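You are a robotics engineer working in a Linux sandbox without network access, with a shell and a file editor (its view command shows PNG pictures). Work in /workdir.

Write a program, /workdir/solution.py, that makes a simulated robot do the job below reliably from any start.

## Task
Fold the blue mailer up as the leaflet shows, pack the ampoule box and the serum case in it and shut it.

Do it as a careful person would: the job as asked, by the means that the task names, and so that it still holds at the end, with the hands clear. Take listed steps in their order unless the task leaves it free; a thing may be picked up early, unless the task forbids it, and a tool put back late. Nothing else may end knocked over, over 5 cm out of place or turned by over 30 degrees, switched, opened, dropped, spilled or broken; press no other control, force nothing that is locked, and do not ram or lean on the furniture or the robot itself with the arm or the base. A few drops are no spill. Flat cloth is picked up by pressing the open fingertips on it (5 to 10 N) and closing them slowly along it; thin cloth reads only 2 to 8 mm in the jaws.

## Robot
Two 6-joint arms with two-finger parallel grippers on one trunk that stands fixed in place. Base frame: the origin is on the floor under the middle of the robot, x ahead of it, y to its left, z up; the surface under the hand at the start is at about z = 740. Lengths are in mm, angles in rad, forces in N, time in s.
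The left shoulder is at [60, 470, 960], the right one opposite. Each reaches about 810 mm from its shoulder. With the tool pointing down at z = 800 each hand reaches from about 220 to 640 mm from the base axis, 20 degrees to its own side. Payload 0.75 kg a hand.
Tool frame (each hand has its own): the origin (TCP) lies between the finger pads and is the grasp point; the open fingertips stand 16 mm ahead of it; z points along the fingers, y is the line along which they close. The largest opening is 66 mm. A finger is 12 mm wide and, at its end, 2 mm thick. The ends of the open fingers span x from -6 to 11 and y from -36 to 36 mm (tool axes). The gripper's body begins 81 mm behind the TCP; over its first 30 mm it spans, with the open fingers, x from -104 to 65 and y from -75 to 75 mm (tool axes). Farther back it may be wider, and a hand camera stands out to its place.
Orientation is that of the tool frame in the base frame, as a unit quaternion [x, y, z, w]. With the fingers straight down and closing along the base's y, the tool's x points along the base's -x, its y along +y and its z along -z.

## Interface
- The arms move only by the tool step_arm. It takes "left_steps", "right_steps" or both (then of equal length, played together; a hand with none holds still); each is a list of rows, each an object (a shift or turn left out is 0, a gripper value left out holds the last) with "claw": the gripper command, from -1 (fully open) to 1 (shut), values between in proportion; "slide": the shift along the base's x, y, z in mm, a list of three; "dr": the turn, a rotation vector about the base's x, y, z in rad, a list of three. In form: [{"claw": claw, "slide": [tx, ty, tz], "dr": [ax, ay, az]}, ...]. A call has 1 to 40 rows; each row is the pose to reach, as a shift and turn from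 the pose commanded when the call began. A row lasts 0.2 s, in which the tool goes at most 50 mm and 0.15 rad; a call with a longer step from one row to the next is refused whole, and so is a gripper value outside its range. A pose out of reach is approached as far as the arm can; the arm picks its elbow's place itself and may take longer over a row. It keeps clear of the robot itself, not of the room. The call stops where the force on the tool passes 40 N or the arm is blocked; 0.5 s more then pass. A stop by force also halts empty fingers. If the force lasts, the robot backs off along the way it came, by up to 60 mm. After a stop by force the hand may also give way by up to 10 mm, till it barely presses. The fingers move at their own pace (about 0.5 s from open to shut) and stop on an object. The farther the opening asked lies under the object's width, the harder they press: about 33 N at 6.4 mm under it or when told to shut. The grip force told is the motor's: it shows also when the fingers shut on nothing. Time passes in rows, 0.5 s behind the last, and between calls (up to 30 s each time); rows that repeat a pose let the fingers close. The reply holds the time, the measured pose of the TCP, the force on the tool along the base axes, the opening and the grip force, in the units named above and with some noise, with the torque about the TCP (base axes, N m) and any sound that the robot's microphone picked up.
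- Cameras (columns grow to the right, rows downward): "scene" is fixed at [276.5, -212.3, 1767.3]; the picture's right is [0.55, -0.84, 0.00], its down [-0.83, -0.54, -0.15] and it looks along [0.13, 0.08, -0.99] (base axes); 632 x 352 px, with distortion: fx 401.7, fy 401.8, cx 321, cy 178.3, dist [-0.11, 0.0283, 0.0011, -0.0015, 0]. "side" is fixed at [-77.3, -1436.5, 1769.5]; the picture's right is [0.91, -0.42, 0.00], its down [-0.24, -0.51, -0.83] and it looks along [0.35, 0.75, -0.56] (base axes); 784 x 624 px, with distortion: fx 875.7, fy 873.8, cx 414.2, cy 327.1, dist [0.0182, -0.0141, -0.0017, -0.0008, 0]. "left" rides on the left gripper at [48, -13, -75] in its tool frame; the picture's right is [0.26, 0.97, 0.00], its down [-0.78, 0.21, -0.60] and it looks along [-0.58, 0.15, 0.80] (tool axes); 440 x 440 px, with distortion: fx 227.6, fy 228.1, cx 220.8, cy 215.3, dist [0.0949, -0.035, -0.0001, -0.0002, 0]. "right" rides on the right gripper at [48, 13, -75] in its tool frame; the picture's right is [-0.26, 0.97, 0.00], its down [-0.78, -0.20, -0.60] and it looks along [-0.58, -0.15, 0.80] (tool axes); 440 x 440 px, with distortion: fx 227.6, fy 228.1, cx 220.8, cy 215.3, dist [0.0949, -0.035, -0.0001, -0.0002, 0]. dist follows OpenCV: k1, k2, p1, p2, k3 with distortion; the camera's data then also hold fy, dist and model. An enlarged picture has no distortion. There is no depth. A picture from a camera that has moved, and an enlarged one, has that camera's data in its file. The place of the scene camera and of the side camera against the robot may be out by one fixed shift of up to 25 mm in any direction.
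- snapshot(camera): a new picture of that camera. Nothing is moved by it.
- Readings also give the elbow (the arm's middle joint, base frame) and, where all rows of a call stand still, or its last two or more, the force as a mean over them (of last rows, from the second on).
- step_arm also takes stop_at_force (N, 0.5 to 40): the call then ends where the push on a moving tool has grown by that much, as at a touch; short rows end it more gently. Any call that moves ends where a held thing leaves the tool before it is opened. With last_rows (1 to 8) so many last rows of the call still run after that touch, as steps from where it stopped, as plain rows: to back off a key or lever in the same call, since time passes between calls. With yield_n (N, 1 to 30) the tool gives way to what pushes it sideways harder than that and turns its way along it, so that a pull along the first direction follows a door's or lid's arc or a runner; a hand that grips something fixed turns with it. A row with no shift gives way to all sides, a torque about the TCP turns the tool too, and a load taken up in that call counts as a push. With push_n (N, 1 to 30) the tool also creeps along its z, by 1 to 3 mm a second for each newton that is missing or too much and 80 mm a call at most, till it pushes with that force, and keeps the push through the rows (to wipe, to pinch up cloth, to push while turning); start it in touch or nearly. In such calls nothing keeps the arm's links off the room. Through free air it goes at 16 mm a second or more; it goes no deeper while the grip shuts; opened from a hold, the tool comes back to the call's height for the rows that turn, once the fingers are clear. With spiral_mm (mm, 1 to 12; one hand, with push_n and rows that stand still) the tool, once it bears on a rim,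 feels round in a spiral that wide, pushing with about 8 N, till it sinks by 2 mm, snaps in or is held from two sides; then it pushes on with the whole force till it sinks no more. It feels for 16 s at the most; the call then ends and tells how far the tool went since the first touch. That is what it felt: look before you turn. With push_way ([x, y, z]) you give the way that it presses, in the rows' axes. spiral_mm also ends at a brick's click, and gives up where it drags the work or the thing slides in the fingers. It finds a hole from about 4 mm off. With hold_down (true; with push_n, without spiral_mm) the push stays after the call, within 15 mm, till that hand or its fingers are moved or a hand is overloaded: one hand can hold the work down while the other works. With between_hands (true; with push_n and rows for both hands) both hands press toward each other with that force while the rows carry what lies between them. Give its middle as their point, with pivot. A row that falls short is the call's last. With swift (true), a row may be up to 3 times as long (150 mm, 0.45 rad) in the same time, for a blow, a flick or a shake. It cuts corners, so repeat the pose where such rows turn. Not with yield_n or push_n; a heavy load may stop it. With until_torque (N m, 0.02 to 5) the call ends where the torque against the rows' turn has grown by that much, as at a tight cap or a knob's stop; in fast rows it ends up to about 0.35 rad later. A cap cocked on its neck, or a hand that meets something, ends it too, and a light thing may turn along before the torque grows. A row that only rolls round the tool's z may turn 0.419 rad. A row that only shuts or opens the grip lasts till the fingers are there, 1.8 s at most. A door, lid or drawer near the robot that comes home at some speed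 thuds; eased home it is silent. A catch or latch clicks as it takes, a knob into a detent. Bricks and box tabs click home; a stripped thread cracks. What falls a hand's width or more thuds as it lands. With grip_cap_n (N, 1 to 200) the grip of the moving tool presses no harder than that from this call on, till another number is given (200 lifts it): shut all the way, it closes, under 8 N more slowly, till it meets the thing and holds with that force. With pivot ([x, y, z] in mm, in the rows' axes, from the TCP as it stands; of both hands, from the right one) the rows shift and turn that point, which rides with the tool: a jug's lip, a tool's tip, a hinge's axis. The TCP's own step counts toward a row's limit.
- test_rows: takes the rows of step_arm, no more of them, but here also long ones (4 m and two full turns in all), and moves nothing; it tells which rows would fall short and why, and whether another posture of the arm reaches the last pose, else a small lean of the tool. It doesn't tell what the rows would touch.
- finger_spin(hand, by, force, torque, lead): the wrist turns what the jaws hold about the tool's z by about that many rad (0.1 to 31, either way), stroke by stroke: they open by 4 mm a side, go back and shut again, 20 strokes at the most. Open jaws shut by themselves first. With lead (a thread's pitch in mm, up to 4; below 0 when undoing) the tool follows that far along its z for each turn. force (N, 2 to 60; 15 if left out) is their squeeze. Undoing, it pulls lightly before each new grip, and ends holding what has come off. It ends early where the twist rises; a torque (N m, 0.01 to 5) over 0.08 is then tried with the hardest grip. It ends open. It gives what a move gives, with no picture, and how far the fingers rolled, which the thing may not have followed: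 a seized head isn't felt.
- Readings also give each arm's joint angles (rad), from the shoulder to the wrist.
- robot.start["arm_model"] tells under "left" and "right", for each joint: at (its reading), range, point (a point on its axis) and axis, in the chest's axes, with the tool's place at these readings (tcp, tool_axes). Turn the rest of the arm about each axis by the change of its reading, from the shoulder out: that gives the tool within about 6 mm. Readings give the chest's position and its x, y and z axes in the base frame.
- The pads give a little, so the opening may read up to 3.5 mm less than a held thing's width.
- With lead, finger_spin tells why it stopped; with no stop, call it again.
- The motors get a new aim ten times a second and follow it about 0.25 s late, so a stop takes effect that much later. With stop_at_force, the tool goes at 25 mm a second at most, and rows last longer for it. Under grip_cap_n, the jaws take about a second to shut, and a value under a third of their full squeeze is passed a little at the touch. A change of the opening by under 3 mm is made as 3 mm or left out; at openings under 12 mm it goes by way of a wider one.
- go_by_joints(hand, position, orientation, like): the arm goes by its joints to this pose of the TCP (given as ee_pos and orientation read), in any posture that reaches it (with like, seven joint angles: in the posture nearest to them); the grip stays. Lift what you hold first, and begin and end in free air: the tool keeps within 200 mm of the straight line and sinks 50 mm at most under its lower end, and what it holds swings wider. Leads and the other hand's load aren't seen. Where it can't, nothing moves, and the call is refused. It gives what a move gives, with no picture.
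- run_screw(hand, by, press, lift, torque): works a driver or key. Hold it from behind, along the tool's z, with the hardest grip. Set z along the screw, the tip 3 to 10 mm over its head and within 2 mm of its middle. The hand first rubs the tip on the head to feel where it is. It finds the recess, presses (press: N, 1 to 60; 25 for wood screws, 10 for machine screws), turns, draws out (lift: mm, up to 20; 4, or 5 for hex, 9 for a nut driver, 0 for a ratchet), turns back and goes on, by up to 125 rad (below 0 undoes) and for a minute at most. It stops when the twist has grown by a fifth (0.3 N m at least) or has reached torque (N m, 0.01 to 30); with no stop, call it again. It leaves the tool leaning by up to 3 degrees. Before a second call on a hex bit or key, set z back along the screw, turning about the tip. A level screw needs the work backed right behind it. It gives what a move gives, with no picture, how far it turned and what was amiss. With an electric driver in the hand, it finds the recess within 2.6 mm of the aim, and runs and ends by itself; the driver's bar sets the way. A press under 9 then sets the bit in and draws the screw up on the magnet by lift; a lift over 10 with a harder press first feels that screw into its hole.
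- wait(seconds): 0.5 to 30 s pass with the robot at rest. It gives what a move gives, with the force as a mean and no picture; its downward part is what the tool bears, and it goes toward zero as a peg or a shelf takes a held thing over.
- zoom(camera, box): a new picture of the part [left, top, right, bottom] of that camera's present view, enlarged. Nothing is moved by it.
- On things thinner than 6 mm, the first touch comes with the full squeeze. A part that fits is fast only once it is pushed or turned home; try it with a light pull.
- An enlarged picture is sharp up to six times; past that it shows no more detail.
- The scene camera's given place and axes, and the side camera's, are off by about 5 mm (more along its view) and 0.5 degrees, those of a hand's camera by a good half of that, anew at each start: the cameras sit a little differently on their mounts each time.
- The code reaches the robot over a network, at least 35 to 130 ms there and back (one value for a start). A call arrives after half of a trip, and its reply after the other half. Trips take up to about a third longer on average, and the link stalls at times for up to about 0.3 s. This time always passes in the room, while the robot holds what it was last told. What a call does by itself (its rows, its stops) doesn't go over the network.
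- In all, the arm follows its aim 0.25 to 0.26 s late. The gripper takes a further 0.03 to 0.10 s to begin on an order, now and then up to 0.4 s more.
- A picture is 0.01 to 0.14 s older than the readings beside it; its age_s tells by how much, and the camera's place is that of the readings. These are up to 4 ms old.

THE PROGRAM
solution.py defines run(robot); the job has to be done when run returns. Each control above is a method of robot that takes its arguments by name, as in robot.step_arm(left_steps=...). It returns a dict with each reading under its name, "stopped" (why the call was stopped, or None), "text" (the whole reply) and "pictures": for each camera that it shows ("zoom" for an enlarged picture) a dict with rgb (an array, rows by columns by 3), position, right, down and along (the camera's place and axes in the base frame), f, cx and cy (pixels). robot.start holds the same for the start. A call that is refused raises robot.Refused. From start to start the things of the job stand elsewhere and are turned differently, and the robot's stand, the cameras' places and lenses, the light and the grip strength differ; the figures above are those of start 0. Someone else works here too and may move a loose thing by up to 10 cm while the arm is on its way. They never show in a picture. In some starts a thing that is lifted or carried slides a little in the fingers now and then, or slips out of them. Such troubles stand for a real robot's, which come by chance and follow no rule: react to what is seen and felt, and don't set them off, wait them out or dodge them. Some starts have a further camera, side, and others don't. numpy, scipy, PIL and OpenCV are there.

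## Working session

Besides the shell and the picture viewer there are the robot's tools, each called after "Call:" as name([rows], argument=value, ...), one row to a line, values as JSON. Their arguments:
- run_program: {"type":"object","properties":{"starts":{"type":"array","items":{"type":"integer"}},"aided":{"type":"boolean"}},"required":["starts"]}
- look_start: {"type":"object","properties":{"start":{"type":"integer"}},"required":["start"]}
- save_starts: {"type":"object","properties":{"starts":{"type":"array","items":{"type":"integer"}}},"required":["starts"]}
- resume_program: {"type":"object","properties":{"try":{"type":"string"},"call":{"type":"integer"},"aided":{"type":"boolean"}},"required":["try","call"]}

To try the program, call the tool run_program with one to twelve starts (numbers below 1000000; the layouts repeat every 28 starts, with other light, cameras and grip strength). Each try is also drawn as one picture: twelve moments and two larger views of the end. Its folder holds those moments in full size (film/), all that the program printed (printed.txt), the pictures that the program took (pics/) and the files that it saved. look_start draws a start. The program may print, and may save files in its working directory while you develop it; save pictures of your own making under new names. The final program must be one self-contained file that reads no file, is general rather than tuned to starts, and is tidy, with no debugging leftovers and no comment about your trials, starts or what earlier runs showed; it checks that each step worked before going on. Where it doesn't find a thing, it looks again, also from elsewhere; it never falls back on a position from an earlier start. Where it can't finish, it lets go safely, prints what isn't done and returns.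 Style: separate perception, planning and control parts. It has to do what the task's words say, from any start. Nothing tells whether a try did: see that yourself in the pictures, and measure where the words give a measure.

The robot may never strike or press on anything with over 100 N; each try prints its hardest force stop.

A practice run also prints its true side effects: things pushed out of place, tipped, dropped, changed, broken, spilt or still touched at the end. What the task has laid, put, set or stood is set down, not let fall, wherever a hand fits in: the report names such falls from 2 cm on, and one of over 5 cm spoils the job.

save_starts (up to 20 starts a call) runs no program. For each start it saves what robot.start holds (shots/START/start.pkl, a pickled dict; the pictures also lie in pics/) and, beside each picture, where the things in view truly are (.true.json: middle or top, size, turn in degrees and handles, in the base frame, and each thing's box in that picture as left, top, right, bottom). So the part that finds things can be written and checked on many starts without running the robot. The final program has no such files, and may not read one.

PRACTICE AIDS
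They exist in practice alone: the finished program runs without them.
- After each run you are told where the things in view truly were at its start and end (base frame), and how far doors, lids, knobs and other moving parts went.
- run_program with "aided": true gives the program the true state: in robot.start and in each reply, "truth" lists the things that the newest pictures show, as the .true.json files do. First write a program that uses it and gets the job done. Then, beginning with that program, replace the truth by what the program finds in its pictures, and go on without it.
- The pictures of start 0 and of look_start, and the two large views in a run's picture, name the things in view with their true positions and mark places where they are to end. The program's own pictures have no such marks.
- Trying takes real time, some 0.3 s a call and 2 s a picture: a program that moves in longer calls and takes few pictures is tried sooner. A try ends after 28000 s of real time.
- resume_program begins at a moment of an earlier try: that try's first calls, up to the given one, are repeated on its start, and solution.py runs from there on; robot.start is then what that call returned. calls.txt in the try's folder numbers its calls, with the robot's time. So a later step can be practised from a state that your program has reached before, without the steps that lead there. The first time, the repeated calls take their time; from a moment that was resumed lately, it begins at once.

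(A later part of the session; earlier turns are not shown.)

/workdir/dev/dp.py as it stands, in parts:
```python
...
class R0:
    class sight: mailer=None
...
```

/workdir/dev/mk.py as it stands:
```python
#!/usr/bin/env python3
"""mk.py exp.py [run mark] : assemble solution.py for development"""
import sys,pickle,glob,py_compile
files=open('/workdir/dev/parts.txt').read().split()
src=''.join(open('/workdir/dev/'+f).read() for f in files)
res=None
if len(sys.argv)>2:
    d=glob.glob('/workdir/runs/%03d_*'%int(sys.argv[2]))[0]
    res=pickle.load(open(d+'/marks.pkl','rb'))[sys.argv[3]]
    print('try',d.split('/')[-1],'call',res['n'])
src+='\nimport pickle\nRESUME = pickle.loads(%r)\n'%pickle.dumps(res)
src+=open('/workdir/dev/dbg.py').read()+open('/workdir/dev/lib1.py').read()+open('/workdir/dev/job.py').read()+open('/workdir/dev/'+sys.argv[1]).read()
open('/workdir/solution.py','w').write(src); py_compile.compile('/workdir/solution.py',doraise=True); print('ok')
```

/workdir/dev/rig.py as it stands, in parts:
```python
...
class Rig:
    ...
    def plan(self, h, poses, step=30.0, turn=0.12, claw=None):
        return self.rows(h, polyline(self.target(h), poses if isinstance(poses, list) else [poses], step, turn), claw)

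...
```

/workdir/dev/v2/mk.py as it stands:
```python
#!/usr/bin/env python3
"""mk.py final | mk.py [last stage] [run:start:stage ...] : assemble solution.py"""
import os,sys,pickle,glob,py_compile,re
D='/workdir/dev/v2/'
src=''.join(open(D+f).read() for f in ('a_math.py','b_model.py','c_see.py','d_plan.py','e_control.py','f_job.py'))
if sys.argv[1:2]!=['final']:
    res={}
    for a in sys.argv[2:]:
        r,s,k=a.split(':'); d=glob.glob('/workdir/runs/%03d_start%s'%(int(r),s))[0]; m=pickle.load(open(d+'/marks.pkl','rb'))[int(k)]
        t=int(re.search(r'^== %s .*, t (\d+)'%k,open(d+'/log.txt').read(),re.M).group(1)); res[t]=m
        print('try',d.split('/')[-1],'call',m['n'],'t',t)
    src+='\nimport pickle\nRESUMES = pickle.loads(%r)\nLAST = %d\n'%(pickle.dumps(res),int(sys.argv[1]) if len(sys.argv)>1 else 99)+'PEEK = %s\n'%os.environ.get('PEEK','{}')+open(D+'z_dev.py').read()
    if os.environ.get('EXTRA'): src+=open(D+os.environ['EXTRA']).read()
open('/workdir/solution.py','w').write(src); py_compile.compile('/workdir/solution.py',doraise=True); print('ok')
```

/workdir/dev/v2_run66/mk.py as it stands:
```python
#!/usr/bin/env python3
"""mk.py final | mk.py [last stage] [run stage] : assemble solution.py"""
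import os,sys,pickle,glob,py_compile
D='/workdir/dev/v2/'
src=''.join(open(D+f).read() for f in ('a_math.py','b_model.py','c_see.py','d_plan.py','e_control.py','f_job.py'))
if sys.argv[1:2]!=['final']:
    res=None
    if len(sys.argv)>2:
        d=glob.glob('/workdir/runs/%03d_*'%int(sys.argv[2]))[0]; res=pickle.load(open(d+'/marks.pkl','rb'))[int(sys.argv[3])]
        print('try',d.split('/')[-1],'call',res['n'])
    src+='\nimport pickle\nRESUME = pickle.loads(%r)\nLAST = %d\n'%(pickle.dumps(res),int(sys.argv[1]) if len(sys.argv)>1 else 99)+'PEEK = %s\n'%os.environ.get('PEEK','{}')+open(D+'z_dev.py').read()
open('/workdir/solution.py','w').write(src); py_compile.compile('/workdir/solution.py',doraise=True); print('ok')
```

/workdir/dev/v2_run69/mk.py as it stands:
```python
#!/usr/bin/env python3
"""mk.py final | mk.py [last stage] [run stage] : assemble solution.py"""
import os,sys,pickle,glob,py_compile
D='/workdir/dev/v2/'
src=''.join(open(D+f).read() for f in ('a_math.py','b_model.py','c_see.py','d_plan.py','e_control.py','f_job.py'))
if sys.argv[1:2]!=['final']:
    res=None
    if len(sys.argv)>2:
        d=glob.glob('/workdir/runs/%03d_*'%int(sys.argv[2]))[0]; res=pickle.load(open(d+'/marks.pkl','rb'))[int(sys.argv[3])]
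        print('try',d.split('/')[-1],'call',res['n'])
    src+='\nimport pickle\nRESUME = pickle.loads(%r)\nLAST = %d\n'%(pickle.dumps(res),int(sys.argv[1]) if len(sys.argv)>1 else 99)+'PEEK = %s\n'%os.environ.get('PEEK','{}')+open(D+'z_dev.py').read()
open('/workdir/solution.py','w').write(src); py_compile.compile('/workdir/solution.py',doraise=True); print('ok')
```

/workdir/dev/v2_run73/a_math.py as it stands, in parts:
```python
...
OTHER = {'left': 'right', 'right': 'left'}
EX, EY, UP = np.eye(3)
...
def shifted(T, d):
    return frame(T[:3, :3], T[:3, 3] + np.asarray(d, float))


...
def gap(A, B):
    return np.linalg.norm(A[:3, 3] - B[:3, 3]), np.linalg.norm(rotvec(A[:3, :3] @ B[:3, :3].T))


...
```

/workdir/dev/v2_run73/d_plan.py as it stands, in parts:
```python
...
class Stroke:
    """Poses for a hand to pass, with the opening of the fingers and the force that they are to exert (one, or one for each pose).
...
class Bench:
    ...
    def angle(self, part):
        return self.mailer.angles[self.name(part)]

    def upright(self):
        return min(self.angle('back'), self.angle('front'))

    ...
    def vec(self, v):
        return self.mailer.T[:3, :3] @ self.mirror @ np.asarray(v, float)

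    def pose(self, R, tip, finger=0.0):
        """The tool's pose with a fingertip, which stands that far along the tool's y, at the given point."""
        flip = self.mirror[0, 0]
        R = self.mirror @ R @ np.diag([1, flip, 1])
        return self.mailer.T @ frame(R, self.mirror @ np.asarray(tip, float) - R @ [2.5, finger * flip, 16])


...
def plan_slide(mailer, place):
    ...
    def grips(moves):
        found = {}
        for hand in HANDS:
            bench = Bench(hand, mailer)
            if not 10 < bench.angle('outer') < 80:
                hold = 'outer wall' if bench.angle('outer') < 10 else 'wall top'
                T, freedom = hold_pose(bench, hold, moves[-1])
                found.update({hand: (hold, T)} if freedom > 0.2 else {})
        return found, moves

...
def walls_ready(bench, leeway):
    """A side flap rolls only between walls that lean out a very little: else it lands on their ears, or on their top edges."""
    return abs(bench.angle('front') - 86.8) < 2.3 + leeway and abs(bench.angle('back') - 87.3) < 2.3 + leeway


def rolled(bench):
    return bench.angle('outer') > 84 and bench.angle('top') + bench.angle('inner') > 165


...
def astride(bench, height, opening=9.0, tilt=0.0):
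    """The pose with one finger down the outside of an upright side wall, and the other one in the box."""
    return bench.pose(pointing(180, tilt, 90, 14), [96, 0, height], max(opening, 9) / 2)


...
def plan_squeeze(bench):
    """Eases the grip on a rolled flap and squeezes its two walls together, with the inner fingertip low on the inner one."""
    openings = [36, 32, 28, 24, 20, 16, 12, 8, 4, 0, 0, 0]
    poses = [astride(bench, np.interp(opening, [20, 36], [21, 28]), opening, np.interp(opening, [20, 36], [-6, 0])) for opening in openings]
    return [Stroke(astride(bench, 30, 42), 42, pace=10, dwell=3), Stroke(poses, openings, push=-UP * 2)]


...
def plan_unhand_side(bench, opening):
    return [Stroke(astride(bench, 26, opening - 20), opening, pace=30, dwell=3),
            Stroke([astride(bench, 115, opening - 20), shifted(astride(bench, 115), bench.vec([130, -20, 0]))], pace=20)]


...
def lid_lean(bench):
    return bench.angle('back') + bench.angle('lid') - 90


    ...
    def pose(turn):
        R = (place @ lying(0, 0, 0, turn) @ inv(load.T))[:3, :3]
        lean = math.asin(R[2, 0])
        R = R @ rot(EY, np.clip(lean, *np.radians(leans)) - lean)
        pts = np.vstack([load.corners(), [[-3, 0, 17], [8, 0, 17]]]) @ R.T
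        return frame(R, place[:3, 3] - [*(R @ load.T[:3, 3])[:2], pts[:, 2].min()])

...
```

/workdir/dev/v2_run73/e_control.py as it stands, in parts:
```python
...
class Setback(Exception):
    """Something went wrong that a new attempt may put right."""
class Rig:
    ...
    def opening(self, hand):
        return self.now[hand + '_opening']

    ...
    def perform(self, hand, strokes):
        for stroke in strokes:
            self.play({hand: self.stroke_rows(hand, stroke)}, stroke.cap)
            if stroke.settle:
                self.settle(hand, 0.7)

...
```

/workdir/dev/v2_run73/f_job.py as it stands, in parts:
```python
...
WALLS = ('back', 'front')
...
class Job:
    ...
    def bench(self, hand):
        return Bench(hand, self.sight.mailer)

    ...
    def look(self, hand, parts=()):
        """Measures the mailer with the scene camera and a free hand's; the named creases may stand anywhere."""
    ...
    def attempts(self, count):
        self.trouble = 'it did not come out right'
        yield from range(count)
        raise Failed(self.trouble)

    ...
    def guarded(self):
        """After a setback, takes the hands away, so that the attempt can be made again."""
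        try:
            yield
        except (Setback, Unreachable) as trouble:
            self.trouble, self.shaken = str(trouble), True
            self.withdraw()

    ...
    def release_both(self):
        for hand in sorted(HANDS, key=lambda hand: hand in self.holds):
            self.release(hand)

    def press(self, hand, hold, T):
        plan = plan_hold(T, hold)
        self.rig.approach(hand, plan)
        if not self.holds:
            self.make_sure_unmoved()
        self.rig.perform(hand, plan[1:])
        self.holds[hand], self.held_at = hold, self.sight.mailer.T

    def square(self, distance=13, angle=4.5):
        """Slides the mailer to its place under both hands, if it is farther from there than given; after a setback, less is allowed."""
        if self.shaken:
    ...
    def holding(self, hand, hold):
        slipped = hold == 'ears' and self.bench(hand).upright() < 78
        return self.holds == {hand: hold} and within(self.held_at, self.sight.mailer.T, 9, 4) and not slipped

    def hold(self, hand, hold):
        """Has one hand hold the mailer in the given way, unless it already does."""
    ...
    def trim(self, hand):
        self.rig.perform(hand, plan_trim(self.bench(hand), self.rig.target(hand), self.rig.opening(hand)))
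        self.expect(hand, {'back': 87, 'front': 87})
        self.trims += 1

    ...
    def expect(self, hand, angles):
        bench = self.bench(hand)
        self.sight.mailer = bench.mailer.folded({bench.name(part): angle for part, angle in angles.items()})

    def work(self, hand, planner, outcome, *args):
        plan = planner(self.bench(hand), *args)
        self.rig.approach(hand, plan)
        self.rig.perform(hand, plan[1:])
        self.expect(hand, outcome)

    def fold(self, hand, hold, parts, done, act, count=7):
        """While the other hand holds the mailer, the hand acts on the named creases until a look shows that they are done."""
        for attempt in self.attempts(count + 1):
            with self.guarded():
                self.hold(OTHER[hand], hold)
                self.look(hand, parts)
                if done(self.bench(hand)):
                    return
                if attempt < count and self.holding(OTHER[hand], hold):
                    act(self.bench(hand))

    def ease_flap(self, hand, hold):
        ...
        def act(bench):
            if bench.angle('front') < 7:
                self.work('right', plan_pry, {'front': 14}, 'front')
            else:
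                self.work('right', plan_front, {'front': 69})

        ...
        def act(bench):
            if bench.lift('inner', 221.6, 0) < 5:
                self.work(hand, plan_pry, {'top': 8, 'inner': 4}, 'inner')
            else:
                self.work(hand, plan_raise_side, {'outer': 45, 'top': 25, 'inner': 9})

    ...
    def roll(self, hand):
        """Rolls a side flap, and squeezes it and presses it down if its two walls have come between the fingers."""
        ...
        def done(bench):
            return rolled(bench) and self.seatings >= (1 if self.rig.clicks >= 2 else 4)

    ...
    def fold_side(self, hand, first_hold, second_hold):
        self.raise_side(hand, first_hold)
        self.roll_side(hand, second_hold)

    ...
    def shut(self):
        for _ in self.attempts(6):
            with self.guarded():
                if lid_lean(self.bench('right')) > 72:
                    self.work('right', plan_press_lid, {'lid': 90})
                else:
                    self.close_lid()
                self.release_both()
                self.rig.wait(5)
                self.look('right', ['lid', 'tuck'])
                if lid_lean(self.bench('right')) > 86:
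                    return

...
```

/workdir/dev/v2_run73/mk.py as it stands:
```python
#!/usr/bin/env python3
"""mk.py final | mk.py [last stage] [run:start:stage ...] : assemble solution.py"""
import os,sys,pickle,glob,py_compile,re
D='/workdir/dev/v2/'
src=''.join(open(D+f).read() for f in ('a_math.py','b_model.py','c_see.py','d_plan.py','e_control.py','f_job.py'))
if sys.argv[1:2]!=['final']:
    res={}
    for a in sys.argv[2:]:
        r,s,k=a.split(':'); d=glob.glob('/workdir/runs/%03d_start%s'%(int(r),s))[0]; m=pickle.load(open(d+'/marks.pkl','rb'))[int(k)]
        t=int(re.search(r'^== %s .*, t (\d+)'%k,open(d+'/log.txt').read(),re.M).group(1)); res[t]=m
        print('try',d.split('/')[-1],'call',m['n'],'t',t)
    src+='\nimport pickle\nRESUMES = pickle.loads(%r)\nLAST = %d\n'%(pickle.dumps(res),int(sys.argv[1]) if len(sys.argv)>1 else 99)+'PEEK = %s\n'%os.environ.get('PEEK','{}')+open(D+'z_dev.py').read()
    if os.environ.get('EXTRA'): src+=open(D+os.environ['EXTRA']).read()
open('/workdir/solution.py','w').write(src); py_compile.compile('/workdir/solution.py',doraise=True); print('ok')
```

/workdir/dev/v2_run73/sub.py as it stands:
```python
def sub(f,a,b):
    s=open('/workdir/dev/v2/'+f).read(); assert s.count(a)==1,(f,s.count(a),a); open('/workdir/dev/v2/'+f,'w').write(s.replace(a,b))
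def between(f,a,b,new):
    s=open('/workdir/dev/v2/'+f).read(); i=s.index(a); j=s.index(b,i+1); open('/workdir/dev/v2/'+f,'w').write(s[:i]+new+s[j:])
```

```bash
cd /workdir/dev/v2; cat > /tmp/e1.py <<'E'
from sub import *
f='f_job.py'
sub(f,"""        self.rig.perform(hand, plan[1:])
        self.holds[hand], self.held_at = hold, self.sight.mailer.T
""","""        self.rig.perform(hand, plan[1:])
        self.holds[hand], self.held_at = hold, self.sight.mailer.T
        if gap(self.rig.pose(hand), T)[0] > 22:
            raise Setback('the %s hand has missed its hold' % hand)
""")
sub(f,"""        for attempt in self.attempts(count + 1):
            with self.guarded():
                self.hold(OTHER[hand], hold)
                self.look(hand, parts)
                if done(self.bench(hand)):
                    return
                if attempt < count and self.holding(OTHER[hand], hold):
                    act(self.bench(hand))
""","""        def fitting():
            standing = hold == 'ears' and not self.holding(OTHER[hand], hold) and self.bench(hand).upright() > 83
            return 'floor end' if standing else hold

        for attempt in self.attempts(count + 1):
            with self.guarded():
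                if self.shaken:
                    self.look(hand, parts)
                self.hold(OTHER[hand], fitting())
                self.look(hand, parts)
                if done(self.bench(hand)):
                    return
                if attempt < count and self.holding(OTHER[hand], fitting()):
                    act(self.bench(hand))
""")
sub(f,"""                if lid_lean(self.bench('right')) > 72:
                    self.work('right', plan_press_lid, {'lid': 90})
                else:
""","""                ajar = lid_lean(self.bench('right')) > 72
                if ajar:
                    self.work('right', plan_press_lid, {'lid': 90})
                else:
""")
sub(f,"""                if lid_lean(self.bench('right')) > 86:
""","""                if lid_lean(self.bench('right')) > (78 if ajar else 87):
""")
sub('d_plan.py',"""                hold = 'outer wall' if bench.angle('outer') < 10 else 'wall top'
""","""                hold = 'outer wall' if bench.angle('outer') < 10 else 'wall top' if bench.angle('wing') < 45 else 'wall top, aslant'
""")
E
PYTHONPATH=. python3 /tmp/e1.py; EXTRA=x_latch.py ./mk.py 8 73:39:8
```

```text
try 073_start39 call 484 t 1076
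ok
```

Call:
resume_program(try="073_start39", call=484, aided=true)

```text
start 39: the program ran to its end; ended at 1217 s after 64 calls; force stops 0; side effects: none; picture: runs/076_start39/film.png
truly, at the start (base frame, mm): blue mailer middle [295.0, -108.0, 741.0], turned -109.0 degrees; ampoule box middle [254.0, 234.0, 749.0], turned 105.0 degrees; blue mailer inside top [299.0, -109.0, 743.0], turned -109.0 degrees; serum case middle [324.0, -427.0, 749.0], turned 139.0 degrees; blue mailer left front ear middle [251.0, 31.0, 741.0], turned to -0.0 degrees (shut 90.0, open 0.0); blue mailer left outer wall middle [337.0, 9.0, 741.0], turned to -0.0 degrees (shut 90.0, open 0.0); blue mailer left wall top middle [348.0, 41.0, 741.0], turned to 0.0 degrees (shut 90.0, open 0.0); blue mailer left inner wall middle [359.0, 72.0, 741.0], turned to 0.0 degrees (shut 90.0, open 0.0); blue mailer front wall middle [211.0, -78.0, 741.0], turned to 0.0 degrees (shut 90.0, open 0.0); blue mailer left back ear middle [417.0, -28.0, 741.0], turned to 0.0 degrees (shut 90.0, open 0.0); blue mailer back wall middle [380.0, -138.0, 741.0], turned to -0.0 degrees (shut 90.0, open 0.0); blue mailer right front ear middle [174.0, -188.0, 741.0], turned to -0.0 degrees (shut 90.0, open 0.0); blue mailer left lid wing middle [498.0, -69.0, 741.0], turned to 0.0 degrees (shut 90.0, open 0.0); blue mailer right outer wall middle [254.0, -225.0, 741.0], turned to -0.0 degrees (shut 90.0, open 0.0); blue mailer lid middle [463.0, -167.0, 741.0], turned to -0.0 degrees (shut 90.0, open 0.0); blue mailer right back ear middle [340.0, -247.0, 741.0], turned to 0.0 degrees (shut 90.0, open 0.0)
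truly, at the end (base frame, mm): blue mailer middle [376.0, -54.0, 741.0], turned -91.0 degrees; ampoule box middle [551.0, 244.0, 749.0], turned 45.0 degrees; blue mailer inside top [380.0, -54.0, 743.0], turned -91.0 degrees; serum case middle [324.0, -427.0, 749.0], turned 139.0 degrees; scrap tray middle [310.0, 460.0, 755.0], turned -90.0 degrees; element middle [260.0, 605.0, 762.0], turned -90.0 degrees; clogged element middle [410.0, 610.0, 762.0], turned -90.0 degrees; blue mailer right lid wing middle [435.0, -160.0, 861.0], turned to -2.3 degrees (shut 90.0, open 0.0); blue mailer right wall top middle [374.0, -144.0, 802.0], turned to 94.2 degrees (shut 90.0, open 0.0); blue mailer right outer wall middle [374.0, -147.0, 772.0], turned to 89.6 degrees (shut 90.0, open 0.0); blue mailer right front ear middle [341.0, -143.0, 771.0], turned to 89.5 degrees (shut 90.0, open 0.0); blue mailer right inner wall middle [374.0, -140.0, 772.0], turned to 85.1 degrees (shut 90.0, open 0.0); blue mailer right back ear middle [407.0, -145.0, 771.0], turned to 89.5 degrees (shut 90.0, open 0.0); blue mailer tuck flap middle [438.0, -55.0, 944.0], turned to 0.1 degrees (shut 90.0, open 0.0); blue mailer lid middle [437.0, -55.0, 860.0], turned to -0.5 degrees (shut 90.0, open 0.0); blue mailer left lid wing middle [439.0, 49.0, 861.0], turned to 0.1 degrees (shut 90.0, open 0.0)
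truly, parts that move: blue mailer left front ear turns from 90 (shut) to 0 (open) degrees: -0 at the start, -0 to 112.7 on the way, 89.5 at the end; blue mailer left outer wall turns from 90 (shut) to 0 (open) degrees: -0 at the start, -0 to 90.4 on the way, 89.5 at the end; blue mailer left wall top turns from 90 (shut) to 0 (open) degrees: 0 at the start, 0 to 99.5 on the way, 88.6 at the end; blue mailer left inner wall turns from 90 (shut) to 0 (open) degrees: 0 at the start, 0 to 109.7 on the way, 90.8 at the end; blue mailer front wall turns from 90 (shut) to 0 (open) degrees: 0 at the start, 0 to 89.4 on the way, 89.4 at the end; blue mailer left back ear turns from 90 (shut) to 0 (open) degrees: 0 at the start, 0 to 110.1 on the way, 89.5 at the end; blue mailer back wall turns from 90 (shut) to 0 (open) degrees: -0 at the start, -0 to 89.4 on the way, 89.4 at the end; blue mailer right front ear turns from 90 (shut) to 0 (open) degrees: -0 at the start, -0 to 90.1 on the way, 89.5 at the end
 543 look l v2 sh 0.93 0.90~0.7 0.94~0.3 0.93~0.4 0.84~0.9 at 379 -53 -91 err 2.9 -0.4 -0.1 front=89/89 back=89/89 LW=1/0 LO=89/90 LI=180/? *RFE=56/90 *RO=95/90
The mailer is folded, packed and shut.
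 543 WITHDRAW it did not come out right
end call 548 t 1217 cpu 18
```

```bash
cd /workdir/dev/v2; cut -c1-200 /workdir/runs/076*/log.txt | head -60
```

```text
== 8 folding the left wall (call 485, t 0)
 488 > right holds wall top
 495 look l v2 sh 0.91 0.89~0.5 at 379 -54 -91 err 3.4 -1.4 0.1 LO=-1/? LI=15/12 *RFE=24/90 *RO=99/90
 495 > left raise_side 
 505 look l v2 sh 0.93 0.91~0.6 at 380 -55 -91 err 3.6 -1.8 0.2 LO=47/47 LI=46/45 *RFE=54/90 *RO=98/90
 508 look l v2 sh 0.92 0.95~0.6 0.90~0.3 0.86~0.6 0.92~0.8 at 379 -53 -91 err 3.0 0.1 0.1 front=87/88 back=87/87 LW=-1/0 LO=46/? LI=47/45 *RFE=54/90 *RO=95/90
variant 10
   squeezed   [90.3, 70.4, 109.7, 89.8, 89.8] tab X 87.0 Z 1.2 tcp [-89.8  -4.3  40.7] F [ 3.8  2.  -0.3] op 9.0 33.1
   press 0    [90.0, 70.9, 109.2, 89.6, 89.6] tab X 87.0 Z 1.2 tcp [-90.   -5.2  40.8] F [8.2 4.1 2.5] op 8.7 9.6
   call 516 heard: click, click
   press 5    [90.1, 80.2, 100.1, 89.7, 89.7] tab X 86.9 Z 0.1 tcp [-90.4  -4.3  39.7] F [-0.8 -1.3 14.5] op 9.0 9.9
   press 9    [90.2, 80.3, 100.1, 89.8, 89.8] tab X 87.0 Z 0.1 tcp [-89.4  -4.4  39.7] F [ 3.2  1.6 17. ] op 9.0 10.5
   press 13   [90.0, 80.3, 100.1, 89.6, 89.6] tab X 87.0 Z 0.1 tcp [-90.8  -4.2  36. ] F [ 6.3  3.9 17. ] op 9.0 11.3
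   press 17   [89.7, 80.4, 100.0, 89.5, 89.5] tab X 87.0 Z 0.2 tcp [-90.6  -5.2  32.9] F [ 7.6  3.8 17.2] op 9.0 11.1
   eased      [89.7, 80.4, 100.0, 89.5, 89.5] tab X 87.0 Z 0.2 tcp [-90.4  -5.   34.1] F [-5.4 -5.7 -3.1] op 9.0 9.9
   opened     [89.6, 80.4, 98.9, 89.5, 89.5] tab X 85.8 Z 0.2 tcp [-92.9  -5.2  37.4] F [ 8.5  5.2 -3.4] op 29.9 0.1
   off        [89.6, 80.4, nan, 89.5, nan] tab X nan Z nan tcp [-221.   -24.2  133.2] F [ 6.5  5.7 -1.5] op 29.9 0.1
 535 look l v2 sh 0.93 0.92~0.4 0.93~0.3 0.95~0.4 0.90~0.5 at 379 -53 -91 err 2.2 -0.5 -0.1 front=89/89 back=89/89 *LFE=82/90 LW=0/0 LO=89/90 LI=180/179 *RFE=55/90 *RO=96/90
 535 > left seat (0,)
 543 look l v2 sh 0.93 0.90~0.7 0.94~0.3 0.93~0.4 0.84~0.9 at 379 -53 -91 err 2.9 -0.4 -0.1 front=89/89 back=89/89 LW=1/0 LO=89/90 LI=180/? *RFE=56/90 *RO=95/90
The mailer is folded, packed and shut.
 543 WITHDRAW it did not come out right
end call 548 t 1217 cpu 18
```

```bash
cd /workdir/dev/v2; cat > /tmp/e2.py <<'E'
from sub import *
f='f_job.py'
between('d_plan.py',"def plan_latch(bench):","def plan_unhand_side",'''def plan_straddle(bench):
    """Comes down on a rolled flap with a finger on either side of it."""
    above = astride(bench, 115, 42)
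    return [Stroke(shifted(above, bench.vec([130, -20, 0])), 42), Stroke([above, astride(bench, 85, 42)], pace=20, settle=True)]


def plan_latch(bench, attempt):
    """Presses a squeezed flap down with a light grip: the outer finger slides, and the inner one drags the tabs into their slots."""
    return [Stroke(astride(bench, height, tilt=-2), push=-UP * force, dwell=2, cap=(10, 15, 7)[attempt % 3])
            for height, force in ((21, 0), (20, 5), (19, 10), (18, 15), (18, 3))]


''')
between(f,"    def roll(self, hand):","    def fold_side(",'''    def roll(self, hand):
        self.rig.clicks = self.seatings = 0
        self.work(hand, plan_roll_side, {'outer': 48, 'top': 60, 'inner': 40})
        self.latch(hand)

    def latch(self, hand):
        """Squeezes a rolled flap and presses it down, if its two walls have come between the fingers."""
        rig, bench = self.rig, self.bench(hand)
        if rig.opening(hand) > 24:
            rig.perform(hand, plan_squeeze(bench))
        caught = rig.opening(hand) < 24
        if caught:
            self.expect(hand, {'outer': 90, 'top': 86, 'inner': 94, 'back ear': 90, 'front ear': 90, 'back': 88, 'front': 89})
            rig.perform(hand, plan_latch(bench, self.seatings // 2))
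        rig.perform(hand, plan_unhand_side(bench, 30 if caught else 56))

    def seat(self, hand):
        """Presses a rolled flap down from above; while its tabs haven't clicked, it is squeezed anew every other time."""
        self.seatings += 1
        if self.seatings % 2:
            self.work(hand, plan_seat, {}, self.seatings // 2)
        else:
            self.work(hand, plan_straddle, {})
            self.latch(hand)

    def roll_side(self, hand, hold):
        """Works on a raised side flap until it is rolled and pressed down, and both its tabs have been heard to click."""
        def done(bench):
            return rolled(bench) and self.seatings % 2 and (self.rig.clicks >= 2 or self.seatings >= 7)

        def act(bench):
            if rolled(bench):
                self.seat(hand)
            elif bench.angle('wing') > 4:
                self.work(hand, plan_bend_wing, {'wing': 0}, -10 - bench.angle('wing'))
            elif self.holds[OTHER[hand]] != 'ears' or walls_ready(bench, 0.6 * self.trims):
                self.roll(hand)
            elif self.trims < 3:
                self.trim(OTHER[hand])
            else:
                self.release_both()

        self.rig.clicks = self.seatings = 0
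        self.fold(hand, hold, [*WALLS, 'outer', 'wing'], done, act, 22)

''')
E
PYTHONPATH=. python3 /tmp/e2.py; cat sub.py; sed -n 1,94p z_dev.py | cut -c1-230; cat dry.py | head -75 | cut -c1-200
```

```text
def sub(f,a,b):
    s=open('/workdir/dev/v2/'+f).read(); assert s.count(a)==1,(f,s.count(a),a); open('/workdir/dev/v2/'+f,'w').write(s.replace(a,b))
def between(f,a,b,new):
    s=open('/workdir/dev/v2/'+f).read(); i=s.index(a); j=s.index(b,i+1); open('/workdir/dev/v2/'+f,'w').write(s[:i]+new+s[j:])


# ---------------------------------------------------------------- development only
import pickle, sys, traceback, time
np.set_printoptions(precision=1, suppress=True, linewidth=200)
TRUTH, MARKS, LOOKS, FRESH = {}, {}, [], {}
def short(n): return ''.join(w[0] for w in n.split()).upper() if ' ' in n else n
def mine(n): return n.replace('blue mailer ', '').replace(' wall top', ' top').replace(' wall', '').replace('lid wing', 'wing').replace(' flap', '')
class Spy:
    def __init__(self, robot):
        self._r = robot; self.start = robot.start; self.Refused = robot.Refused; self.n = RESUME['n'] if RESUME else 0; self.t = 0
    def __getattr__(self, name):
        def call(**k):
            self.n += 1
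            if self.t > PEEK.get('until', 2300): raise KeyboardInterrupt
            r = getattr(self._r, name)(**k); self.t = r.get('time', self.t)
            for t in r.get('truth', []): TRUTH[mine(t['name'])] = FRESH[mine(t['name'])] = t
            if r.get('stopped'): print('   STOPPED call', self.n, r['stopped'][:110], r['left_wrist_force'], r['right_wrist_force'], [f.name for f in traceback.extract_stack()[-7:-3]])
            for l in r.get('text', '').split('\n'):
                if l.startswith('heard') or 'out of reach' in l: print('   call', self.n, l[:150])
            return r
        return call
def told(job, names=()):
    m = job.sight.mailer; t = FRESH.get('blue mailer'); s = 'at %.0f %.0f %.0f' % (*m.T[:2, 3], heading(m.T))
    if t: s += ' err %.1f %.1f %.1f' % (*(m.T[:2, 3] - t['centre'][:2]), heading(m.T) - t['yaw']) + (' TILT %d' % t['tilt'] if t['tilt'] else '')
    tr = {n: t['now'] for n, t in FRESH.items() if 'now' in t}; A = dict(m.angles)
    for h in HANDS:
        A[h + ' inner'] += A.pop(h + ' top')
        if h + ' inner' in tr: tr[h + ' inner'] += TRUTH.get(h + ' top', {}).get('now', 0)
    names = list(names) + [n.replace('outer', 'inner') for n in names if 'outer' in n]
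    for n in A:
        if n in names or (n in tr and abs(tr[n] - A[n]) > 5): s += ' %s%s=%.0f/%s' % ('' if n in names else '*', short(n), A[n], '%.0f' % tr[n] if n in tr else '?')
    return s
_follow = Sight.follow
def follow(self, views, guess, doubts, whole):
    t0 = time.process_time(); fit = _follow(self, views, guess, doubts, whole); self.last = (fit, len(views), time.process_time() - t0)
    LOOKS.append(dict(n=SPY.n, views=[(v.name, cv2.imencode('.png', v.cam.rgb)[1], v.cam.T, v.cam.K, v.cam.dist, v.joints) for v in views], guess=(guess.T, guess.angles), doubts=[list(w[0])[0] for w in doubts],
                      truth=dict(FRESH), old=dict(TRUTH), sight=(self.grey, self.errors, self.mount), fit=(fit.mailer.T, fit.mailer.angles)))
    return fit
Sight.follow = follow
_look = Job.look
def look(self, hand, parts=(), *a, **k):
    FRESH.clear()
    try: _look(self, hand, parts, *a, **k)
    finally:
        names = [self.bench(hand).name(p) for p in parts]; fit, n, cpu = self.sight.last
        print(' %d look %s v%d sh %.2f%s' % (SPY.n, hand[0], n, fit.share(), ''.join(' %.2f~%.1f' % (fit.share(carried_by([k])), fit.error[k]) for k in names)), told(self, names))
Job.look = look
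def wrap_log(cls, name, text):
    f = getattr(cls, name)
    def g(self, *a, **k):
        print(' %d' % SPY.n, text(self, *a)); return f(self, *a, **k)
    setattr(cls, name, g)
wrap_log(Job, 'work', lambda s, h, p, o, *a: '> %s %s %s' % (h, p.__name__[5:], a or ''))
wrap_log(Job, 'trim', lambda s, h: '> %s trims from opening %.1f' % (h, s.rig.opening(h)))
wrap_log(Job, 'roll', lambda s, h: '> %s rolls' % h)
wrap_log(Job, 'press', lambda s, h, hold, T: '> %s holds %s' % (h, hold))
wrap_log(Job, 'withdraw', lambda s: 'WITHDRAW ' + getattr(s, 'trouble', '')[:90])
_unmoved = Job.make_sure_unmoved
def unmoved(self):
    try: _unmoved(self)
    finally:
        if self.sight.last[0].share() < 0.72: print(' %d glance sh %.2f' % (SPY.n, self.sight.last[0].share()))
Job.make_sure_unmoved = unmoved
_check = Job.check_load
def check_load(self, hand):
    FRESH.clear(); T = self.rig.pose(hand)
    try: _check(self, hand)
    finally:
        load = self.rig.load[hand]; t = min((TRUTH[n] for n in GOODS if n in TRUTH), key=lambda t: np.linalg.norm(T[:3, 3] - t['centre'])) if TRUTH else None
        print(' %d grip %.1f' % (SPY.n, self.rig.opening(hand)), 'held', load and (load.T[:3, 3], '%.0f' % deg(math.acos(min(1, (T @ load.T)[2, 2])))), t and ('true', apply(inv(T), t['centre']), t['tilt']))
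Job.check_load = check_load
_block = Sight.block
def block(self, views, name, near, *a):
    b = _block(self, views, name, near, *a); t = TRUTH.get(name)
    LOOKS.append(dict(n=SPY.n, views=[(v.name, cv2.imencode('.png', v.cam.rgb)[1], v.cam.T, v.cam.K, v.cam.dist, v.joints) for v in views], guess=(self.mailer.T, self.mailer.angles), block=(name, near), old=dict(TRUTH), sight=(sel
    print(' %d  %s' % (SPY.n, name), None if b is None else '%s %.0f' % (b.T[:3, 3], heading(b.T)), t and ('true', t['centre'], t['yaw'], t['tilt']))
    return b
Sight.block = block
def mark(job, index):
    rig, S = job.rig, job.sight; rig.wait(0.5)
    MARKS[index] = dict(n=SPY.n, index=index, state=pickle.dumps(({k: v for k, v in rig.__dict__.items() if k in ('cmd', 'aim', 'bias', 'way', 'cap')}, (S.grey, S.errors, S.mount), S.mailer and (S.mailer.T, S.mailer.angles),
                                                                  {k: v for k, v in job.__dict__.items() if k not in ('rig', 'sight', 'gripped')})))
    pickle.dump(MARKS, open('marks.pkl', 'wb'))
_stages = Job.stages
def stages(job):
    first = 0
    if RESUME:
        r, (job.sight.grey, job.sight.errors, job.sight.mount), m, j = pickle.loads(RESUME['state']); job.rig.__dict__.update(r); job.__dict__.update(j); job.sight.mailer = Mailer(*m); first = RESUME['index']
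    def wrapped(i, name, f):
        def g():
            if i > first: mark(job, i)
            print('== %d %s (call %d, t %.0f)' % (i, name, SPY.n, SPY.t)); sys.stdout.flush()
            try: f()
"""kinematic dry run of the real program: reach, routes, clearances"""
import pickle, json, glob, sys, time, traceback
exec(''.join(open('/workdir/dev/v2/'+f).read() for f in ('a_math.py','b_model.py','c_see.py','d_plan.py','e_control.py','f_job.py')))
np.set_printoptions(precision=1, suppress=True, linewidth=200)
Rig.SAG=Rig.SAG*0; Rig.FRICTION=Rig.FRICTION*0; Rig.STIFFNESS=Rig.STIFFNESS*1e4
def where(): return '/'.join(f.name for f in traceback.extract_stack() if f.filename=='<string>' and f.name not in ('run','<lambda>','play','swing','perform','fold','act','work','approach'))
class Fake:
    Refused=KeyError
    def __init__(s,n):
        s.start=pickle.load(open(f'/workdir/shots/{n}/start.pkl','rb')); s.now=dict(s.start,text='heard: click, click'); s.calls=s.rows=s.pics=0; s.T={}; s.said=set()
        s.truth={}
        for f in glob.glob(f'/workdir/shots/{n}/pics/*.true.json'):
            d=json.load(open(f))
            for t in (d if isinstance(d,list) else d.get('things',d)): s.truth[t['name']]=t
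    def put(s,h,T):
        s.T[h]=T; q=posture(h,T); s.now=dict(s.now); s.now[h+'_ee_pos']=T[:3,3]; s.now[h+'_orientation']=Rot.from_matrix(T[:3,:3]).as_quat(); s.now[h+'_joint angles']=np.insert(q,2,0); return q
    def go_by_joints(s,hand,position,orientation,like): s.put(hand,frame(Rot.from_quat(orientation).as_matrix(),position)); return s.now
    def wait(s,seconds): return s.now
    def snapshot(s,camera): return s.start
    def step_arm(s,left_steps=None,right_steps=None,**k):
        s.calls+=1; S={h:v for h,v in (('left',left_steps),('right',right_steps)) if v}; T0=dict(s.T); n=len(next(iter(S.values()))); assert 0<n<=40; s.rows+=n
        w=dict(q4=9,limit=9,reach=999,hands=999,low=999,stand=999,jump=0)
        for i in range(n):
            for h,v in S.items():
                T=frame(spin(v[i]['dr'])@T0[h][:3,:3],T0[h][:3,3]+v[i]['slide']); d=gap(T,s.T[h]); assert d[0]<50 and d[1]<.15
                q0=np.delete(s.now[h+'_joint angles'],2); q=s.put(h,T)
                if 'claw' in v[i]:
                    op=33*(1-v[i]['claw']); s.now[h+'_opening']=op if not('pick' in where() and op<48) else 50
                w['jump']=min(w['jump'],-np.abs(q-q0).max()); w['q4']=min(w['q4'],q[4]); w['limit']=min(w['limit'],ARMS[h].margin(q)); w['reach']=min(w['reach'],606-np.linalg.norm(ARMS[h].links(q)[1]-
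                P=hull(T,s.now[h+'_opening']); w['low']=min(w['low'],apply(T,PALM)[:,2].min()-740); w['stand']=min(w['stand'],np.maximum(P[:,0]-185,P[:,2]-835).min())
            if i%3==0 or i==n-1: w['hands']=min(w['hands'],cKDTree(hull(s.T['left'],s.now['left_opening'])).query(hull(s.T['right'],s.now['right_opening']),distance_upper_bound=60)[0].min())
        bad=['%s %.2f'%(k,w[k]) for k,lim in dict(q4=.25,limit=.1,reach=10,hands=30,low=12,stand=12,jump=-.3).items() if w[k]<lim]
        if bad: s.say('%s %s'%(list(S),bad))
        return s.now
    def say(s,t):
        m='   %s: %s'%(where(),t)
        if m not in s.said and (not BRIEF or 'make_room' in m or 'pack' in m or '!' in m): print(m); s.said.add(m)
_route=Room.route
def route(self,a,b,op):
    p=_route(self,a,b,op); f=self.shortfall(np.vstack([a,p]),op)
    if f>0: R.say('route %s short %.2f'%(self.hand,f))
    return p
Room.route=route
def survey(self):
    for h in HANDS: self.rig.anchor(h)
    t=R.truth['blue mailer']; self.sight.mailer=Mailer(lying(*t['centre'][:2],740,t['yaw']))
    for h in HANDS: survey_postures(h,self.sight.mailer)
    self.blocks={n:Block(lying(*R.truth[n]['centre'],R.truth[n]['yaw']),GOODS[n]) for n in GOODS}
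def look(self,hand,parts=()):
    self.sight.mailer.angles={k:np.float64(v) for k,v in self.sight.mailer.angles.items()}; b=self.bench(hand); V=list(self.rig.room(hand).vantages(self.sight.mailer.middle([b.name(p) for p in parts] 
    if len(V)<3: R.say('%s only %d vantages %s'%('!' if not V else '',len(V),parts))
    for T in V[:1]: self.rig.travel(hand,T,OPEN)
def find(self,name):
    for h,T in list(lookouts(HANDS if name=='ampoule box' else HANDS[::-1]))[:1]: self.rig.travel(h,T,OPEN)
    self.last=name; return self.blocks[name]
_sd=Job.set_down
Rig.view=lambda s,n:None; Sight.slid=lambda s,*a:None
def set_down(self,hand,place):
    _sd(self,hand,place); height=0; self.blocks[self.last]=Block(shifted(place,UP*9),GOODS[self.last]); R.say('carried '+self.last) if height<90 and BRIEF else 0
_work=Job.work
def work(self,hand,planner,outcome,*a):
    _work(self,hand,planner,outcome,*a)
    if planner is plan_shove: self.blocks['ampoule box']=Block(self.sight.mailer.T@lying(-44,4,12,90),GOODS['ampoule box'])
_withdraw=Job.withdraw
def withdraw(self):
    if 'guarded' in where(): R.say('! '+self.trouble); traceback.print_exc(limit=-3) if not BRIEF else 0
    _withdraw(self)
Job.survey,Job.look,Job.find,Job.set_down,Job.work,Job.withdraw=survey,look,find,set_down,work,withdraw
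Job.make_sure_unmoved=lambda s:None; Job.inspect=lambda s,h,n,near:s.blocks[n]
starts=[int(a) for a in sys.argv[1:]]
for k,n in enumerate(starts):
    BRIEF=k>0; R=Fake(n); t=time.time(); print('start',n)
    if BRIEF:
        _st=getattr(Job,'_st',None) or Job.stages; Job._st=_st; Job.stages=lambda s:_st(s)[:2]+_st(s)[10:11]*0
    run(R); print('  calls',R.calls,'rows',R.rows,'pics',R.pics,'cpu %.0f'%(time.time()-t))
```

```bash
cd /workdir/dev/v2; sed "s/text='heard: click, click'/text=''/" dry.py > /tmp/dry2.py; timeout 500 python3 /tmp/dry2.py 3 2>&1 | cut -c1-170 | tail -30
./mk.py
```

```text
start 3
   fold_front: ['right'] ['stand 9.52']
   fold_front: ['right'] ['hands 26.11']
   fold_front: ['right'] ['hands 27.78']
   fold_front: ['right'] ['hands 29.64']
   fold_front: ['right'] ['hands 29.84']
   fold_side/raise_side: ['right'] ['hands 17.68']
   fold_side/raise_side: ['right'] ['hands 20.65']
   fold_side/roll_side/hold/cinch: ['left'] ['hands 26.46']
   fold_side/roll_side/hold/cinch: ['left'] ['hands 27.50']
   fold_side/roll_side/hold/cinch: ['left'] ['hands 29.37']
   pack_ampoules/release/travel: route left short 0.07
   fold_lid_flaps/fold_wing/hold/release_both/release/travel: route right short 0.05
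The mailer is folded, packed and shut.
  calls 505 rows 5471 pics 126 cpu 17
ok
```

```bash
cd /workdir/dev/v2; rm -rf ../v2_run77; cp -r . ../v2_run77; PEEK="{'until':2700}" ./mk.py
```

```text
ok
```

Call:
run_program(starts=[14,15,16,17,18,19,20,21,22,23,24,25], aided=false)

```text
start 14: the program ran to its end; ended at 1559 s after 717 calls; force stops 1, the hardest at 40 N; side effects: none; picture: runs/077_start14/film.png
truly, at the start (base frame, mm): blue mailer middle [338.0, -189.0, 741.0], turned -68.0 degrees; ampoule box middle [461.0, 130.0, 749.0], turned 145.0 degrees; blue mailer inside top [342.0, -187.0, 743.0], turned -68.0 degrees; serum case middle [390.0, -493.0, 749.0], turned 45.0 degrees; blue mailer left inner wall middle [267.0, -11.0, 741.0], turned to 0.0 degrees (shut 90.0, open 0.0); blue mailer left wall top middle [280.0, -42.0, 741.0], turned to 0.0 degrees (shut 90.0, open 0.0); blue mailer left outer wall middle [292.0, -74.0, 741.0], turned to -0.0 degrees (shut 90.0, open 0.0); blue mailer left back ear middle [377.0, -48.0, 741.0], turned to 0.0 degrees (shut 90.0, open 0.0); blue mailer left front ear middle [213.0, -114.0, 741.0], turned to -0.0 degrees (shut 90.0, open 0.0); blue mailer right front ear middle [299.0, -329.0, 741.0], turned to -0.0 degrees (shut 90.0, open 0.0); blue mailer right inner wall middle [409.0, -366.0, 741.0], turned to 0.0 degrees (shut 90.0, open 0.0); blue mailer right wall top middle [397.0, -335.0, 741.0], turned to 0.0 degrees (shut 90.0, open 0.0); blue mailer left lid wing middle [465.0, -26.0, 741.0], turned to 0.0 degrees (shut 90.0, open 0.0); blue mailer right outer wall middle [384.0, -304.0, 741.0], turned to -0.0 degrees (shut 90.0, open 0.0); blue mailer back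 wall middle [421.0, -156.0, 741.0], turned to -0.0 degrees (shut 90.0, open 0.0); blue mailer front wall middle [255.0, -222.0, 741.0], turned to 0.0 degrees (shut 90.0, open 0.0)
truly, at the end (base frame, mm): blue mailer middle [376.0, -63.0, 741.0], turned -94.0 degrees; ampoule box middle [385.0, -24.0, 752.0], turned -8.0 degrees; blue mailer inside top [380.0, -63.0, 743.0], turned -94.0 degrees; serum case middle [378.0, -89.0, 752.0], turned -4.0 degrees; scrap tray middle [360.0, 410.0, 755.0], turned -90.0 degrees; element middle [310.0, 555.0, 762.0], turned -90.0 degrees; clogged element middle [460.0, 560.0, 762.0], turned -90.0 degrees; blue mailer right wall top middle [370.0, -153.0, 802.0], turned to 93.3 degrees (shut 90.0, open 0.0); blue mailer right outer wall middle [370.0, -156.0, 772.0], turned to 89.6 degrees (shut 90.0, open 0.0); blue mailer right front ear middle [337.0, -151.0, 771.0], turned to 89.5 degrees (shut 90.0, open 0.0); blue mailer right inner wall middle [370.0, -149.0, 772.0], turned to 86.0 degrees (shut 90.0, open 0.0); blue mailer right lid wing middle [371.0, -145.0, 778.0], turned to 90.7 degrees (shut 90.0, open 0.0); blue mailer right back ear middle [402.0, -155.0, 770.0], turned to 89.5 degrees (shut 90.0, open 0.0); blue mailer lid middle [377.0, -63.0, 800.0], turned to 91.2 degrees (shut 90.0, open 0.0)
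truly, parts that move: blue mailer left inner wall turns from 90 (shut) to 0 (open) degrees: 0 at the start, 0 to 108.9 on the way, 84.9 at the end; blue mailer left wall top turns from 90 (shut) to 0 (open) degrees: 0 at the start, -0.1 to 99.5 on the way, 94.3 at the end; blue mailer left outer wall turns from 90 (shut) to 0 (open) degrees: -0 at the start, -2.5 to 90.4 on the way, 89.6 at the end; blue mailer left back ear turns from 90 (shut) to 0 (open) degrees: 0 at the start, -0.1 to 147.6 on the way, 89.5 at the end; blue mailer left front ear turns from 90 (shut) to 0 (open) degrees: -0 at the start, -0.1 to 144.8 on the way, 89.5 at the end; blue mailer right front ear turns from 90 (shut) to 0 (open) degrees: -0 at the start, -0 to 141.3 on the way, 89.5 at the end; blue mailer right inner wall turns from 90 (shut) to 0 (open) degrees: 0 at the start, 0 to 110.6 on the way, 86 at the end; blue mailer right wall top turns from 90 (shut) to 0 (open) degrees: 0 at the start, 0 to 99.2 on the way, 93.3 at the end
 714 look r v4 sh 0.93 0.63~0.5 0.78~2.9 at 376 -60 -93 lid=86/? tuck=105/?
The mailer is folded, packed and shut.
 714 WITHDRAW it did not come out right
end call 717 t 1559 cpu 143

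start 15: the program ran to its end; ended at 1639 s after 748 calls; force stops 1, the hardest at 40 N; side effects: none; picture: runs/077_start15/film.png
truly, at the start (base frame, mm): blue mailer middle [362.0, -185.0, 741.0], turned -127.0 degrees; ampoule box middle [489.0, 125.0, 749.0], turned 122.0 degrees; blue mailer inside top [365.0, -187.0, 743.0], turned -127.0 degrees; serum case middle [343.0, -498.0, 749.0], turned -6.0 degrees; blue mailer left front ear middle [361.0, -39.0, 741.0], turned to -0.0 degrees (shut 90.0, open 0.0); blue mailer front wall middle [291.0, -132.0, 741.0], turned to 0.0 degrees (shut 90.0, open 0.0); blue mailer left outer wall middle [436.0, -86.0, 741.0], turned to -0.0 degrees (shut 90.0, open 0.0); blue mailer left wall top middle [457.0, -59.0, 741.0], turned to 0.0 degrees (shut 90.0, open 0.0); blue mailer left inner wall middle [477.0, -32.0, 741.0], turned to 0.0 degrees (shut 90.0, open 0.0); blue mailer right front ear middle [222.0, -225.0, 741.0], turned to -0.0 degrees (shut 90.0, open 0.0); blue mailer right lid wing middle [443.0, -376.0, 741.0], turned to 0.0 degrees (shut 90.0, open 0.0); blue mailer right back ear middle [363.0, -331.0, 741.0], turned to 0.0 degrees (shut 90.0, open 0.0); blue mailer left back ear middle [502.0, -145.0, 741.0], turned to 0.0 degrees (shut 90.0, open 0.0); blue mailer lid middle [504.0, -291.0, 741.0], turned to -0.0 degrees (shut 90.0, open 0.0); blue mailer back wall middle [434.0, -239.0, 741.0], turned to -0.0 degrees (shut 90.0, open 0.0); blue mailer right outer wall middle [288.0, -284.0, 741.0], turned to -0.0 degrees (shut 90.0, open 0.0)
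truly, at the end (base frame, mm): blue mailer middle [380.0, -57.0, 742.0], turned -92.0 degrees; ampoule box middle [387.0, -14.0, 752.0], turned 177.0 degrees; blue mailer inside top [384.0, -57.0, 743.0], turned -92.0 degrees; serum case middle [384.0, -79.0, 752.0], turned 177.0 degrees; element middle [310.0, 455.0, 762.0], turned -90.0 degrees; clogged element middle [460.0, 460.0, 762.0], turned -90.0 degrees; scrap tray middle [355.0, 283.0, 755.0], turned -86.0 degrees; blue mailer right wall top middle [377.0, -147.0, 802.0], turned to 93.8 degrees (shut 90.0, open 0.0); blue mailer right outer wall middle [377.0, -151.0, 772.0], turned to 89.6 degrees (shut 90.0, open 0.0); blue mailer right front ear middle [344.0, -146.0, 771.0], turned to 89.5 degrees (shut 90.0, open 0.0); blue mailer right inner wall middle [377.0, -144.0, 772.0], turned to 85.5 degrees (shut 90.0, open 0.0); blue mailer right lid wing middle [378.0, -138.0, 778.0], turned to 92.6 degrees (shut 90.0, open 0.0); blue mailer right back ear middle [409.0, -148.0, 770.0], turned to 89.5 degrees (shut 90.0, open 0.0); filter dome middle [500.0, 750.0, 790.0], turned -90.0 degrees; blue mailer lid middle [380.0, -57.0, 800.0], turned to 91.4 degrees (shut 90.0, open 0.0); demister leaflet middle [709.0, 530.0, 873.0], turned -90.0 degrees
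truly, parts that move: blue mailer left front ear turns from 90 (shut) to 0 (open) degrees: -0 at the start, -2.8 to 145.9 on the way, 89.5 at the end; blue mailer front wall turns from 90 (shut) to 0 (open) degrees: 0 at the start, 0 to 133 on the way, 89.6 at the end; blue mailer left outer wall turns from 90 (shut) to 0 (open) degrees: -0 at the start, -1.8 to 90.4 on the way, 89.5 at the end; blue mailer left wall top turns from 90 (shut) to 0 (open) degrees: 0 at the start, -2.6 to 99 on the way, 94.8 at the end; blue mailer left inner wall turns from 90 (shut) to 0 (open) degrees: 0 at the start, 0 to 109.2 on the way, 84.3 at the end; blue mailer right front ear turns from 90 (shut) to 0 (open) degrees: -0 at the start, -0.2 to 143.5 on the way, 89.5 at the end; blue mailer right lid wing turns from 90 (shut) to 0 (open) degrees: 0 at the start, -6.2 to 172 on the way, 92.6 at the end; blue mailer right back ear turns from 90 (shut) to 0 (open) degrees: 0 at the start, -1.2 to 145.5 on the way, 89.5 at the end
 745 look r v3 sh 0.90 0.73~0.3 0.78~0.4 at 384 -60 -93 lid=90/? tuck=87/?
The mailer is folded, packed and shut.
 745 WITHDRAW it did not come out right
end call 748 t 1639 cpu 181

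start 16: the program ran to its end; ended at 1910 s after 832 calls; force stops 1, the hardest at 40 N; side effects: none; picture: runs/077_start16/film.png
truly, at the start (base frame, mm): blue mailer middle [357.0, -123.0, 741.0], turned -110.0 degrees; ampoule box middle [321.0, 172.0, 749.0], turned 65.0 degrees; blue mailer inside top [361.0, -124.0, 743.0], turned -110.0 degrees; serum case middle [372.0, -450.0, 749.0], turned 162.0 degrees; blue mailer left front ear middle [315.0, 16.0, 741.0], turned to -0.0 degrees (shut 90.0, open 0.0); blue mailer front wall middle [274.0, -92.0, 741.0], turned to 0.0 degrees (shut 90.0, open 0.0); blue mailer left outer wall middle [400.0, -7.0, 741.0], turned to -0.0 degrees (shut 90.0, open 0.0); blue mailer left wall top middle [412.0, 25.0, 741.0], turned to 0.0 degrees (shut 90.0, open 0.0); blue mailer left inner wall middle [423.0, 56.0, 741.0], turned to 0.0 degrees (shut 90.0, open 0.0); blue mailer right back ear middle [400.0, -262.0, 741.0], turned to 0.0 degrees (shut 90.0, open 0.0); blue mailer right inner wall middle [291.0, -302.0, 741.0], turned to 0.0 degrees (shut 90.0, open 0.0); blue mailer right wall top middle [303.0, -271.0, 741.0], turned to 0.0 degrees (shut 90.0, open 0.0); blue mailer left back ear middle [480.0, -44.0, 741.0], turned to 0.0 degrees (shut 90.0, open 0.0); blue mailer right outer wall middle [315.0, -239.0, 741.0], turned to -0.0 degrees (shut 90.0, open 0.0); blue mailer right lid wing middle [489.0, -283.0, 741.0], turned to 0.0 degrees (shut 90.0, open 0.0); blue mailer right front ear middle [234.0, -202.0, 741.0], turned to -0.0 degrees (shut 90.0, open 0.0)
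truly, at the end (base frame, mm): blue mailer middle [383.0, -58.0, 741.0], turned -87.0 degrees; ampoule box middle [385.0, -12.0, 752.0], turned 2.0 degrees; blue mailer inside top [387.0, -57.0, 743.0], turned -87.0 degrees; serum case middle [390.0, -82.0, 752.0], turned 3.0 degrees; scrap tray middle [360.0, 410.0, 755.0], turned -90.0 degrees; element middle [310.0, 555.0, 762.0], turned -90.0 degrees; clogged element middle [460.0, 560.0, 762.0], turned -90.0 degrees; blue mailer right wall top middle [388.0, -148.0, 802.0], turned to 93.0 degrees (shut 90.0, open 0.0); blue mailer right front ear middle [355.0, -149.0, 771.0], turned to 89.5 degrees (shut 90.0, open 0.0); blue mailer right outer wall middle [388.0, -151.0, 772.0], turned to 89.6 degrees (shut 90.0, open 0.0); blue mailer right lid wing middle [388.0, -139.0, 778.0], turned to 90.2 degrees (shut 90.0, open 0.0); blue mailer right inner wall middle [388.0, -144.0, 772.0], turned to 86.4 degrees (shut 90.0, open 0.0); blue mailer right back ear middle [420.0, -146.0, 770.0], turned to 89.5 degrees (shut 90.0, open 0.0); blue mailer lid middle [383.0, -58.0, 800.0], turned to 91.0 degrees (shut 90.0, open 0.0); blue mailer front wall middle [323.0, -61.0, 772.0], turned to 89.1 degrees (shut 90.0, open 0.0); blue mailer tuck flap middle [326.0, -61.0, 771.0], turned to 88.5 degrees (shut 90.0, open 0.0)
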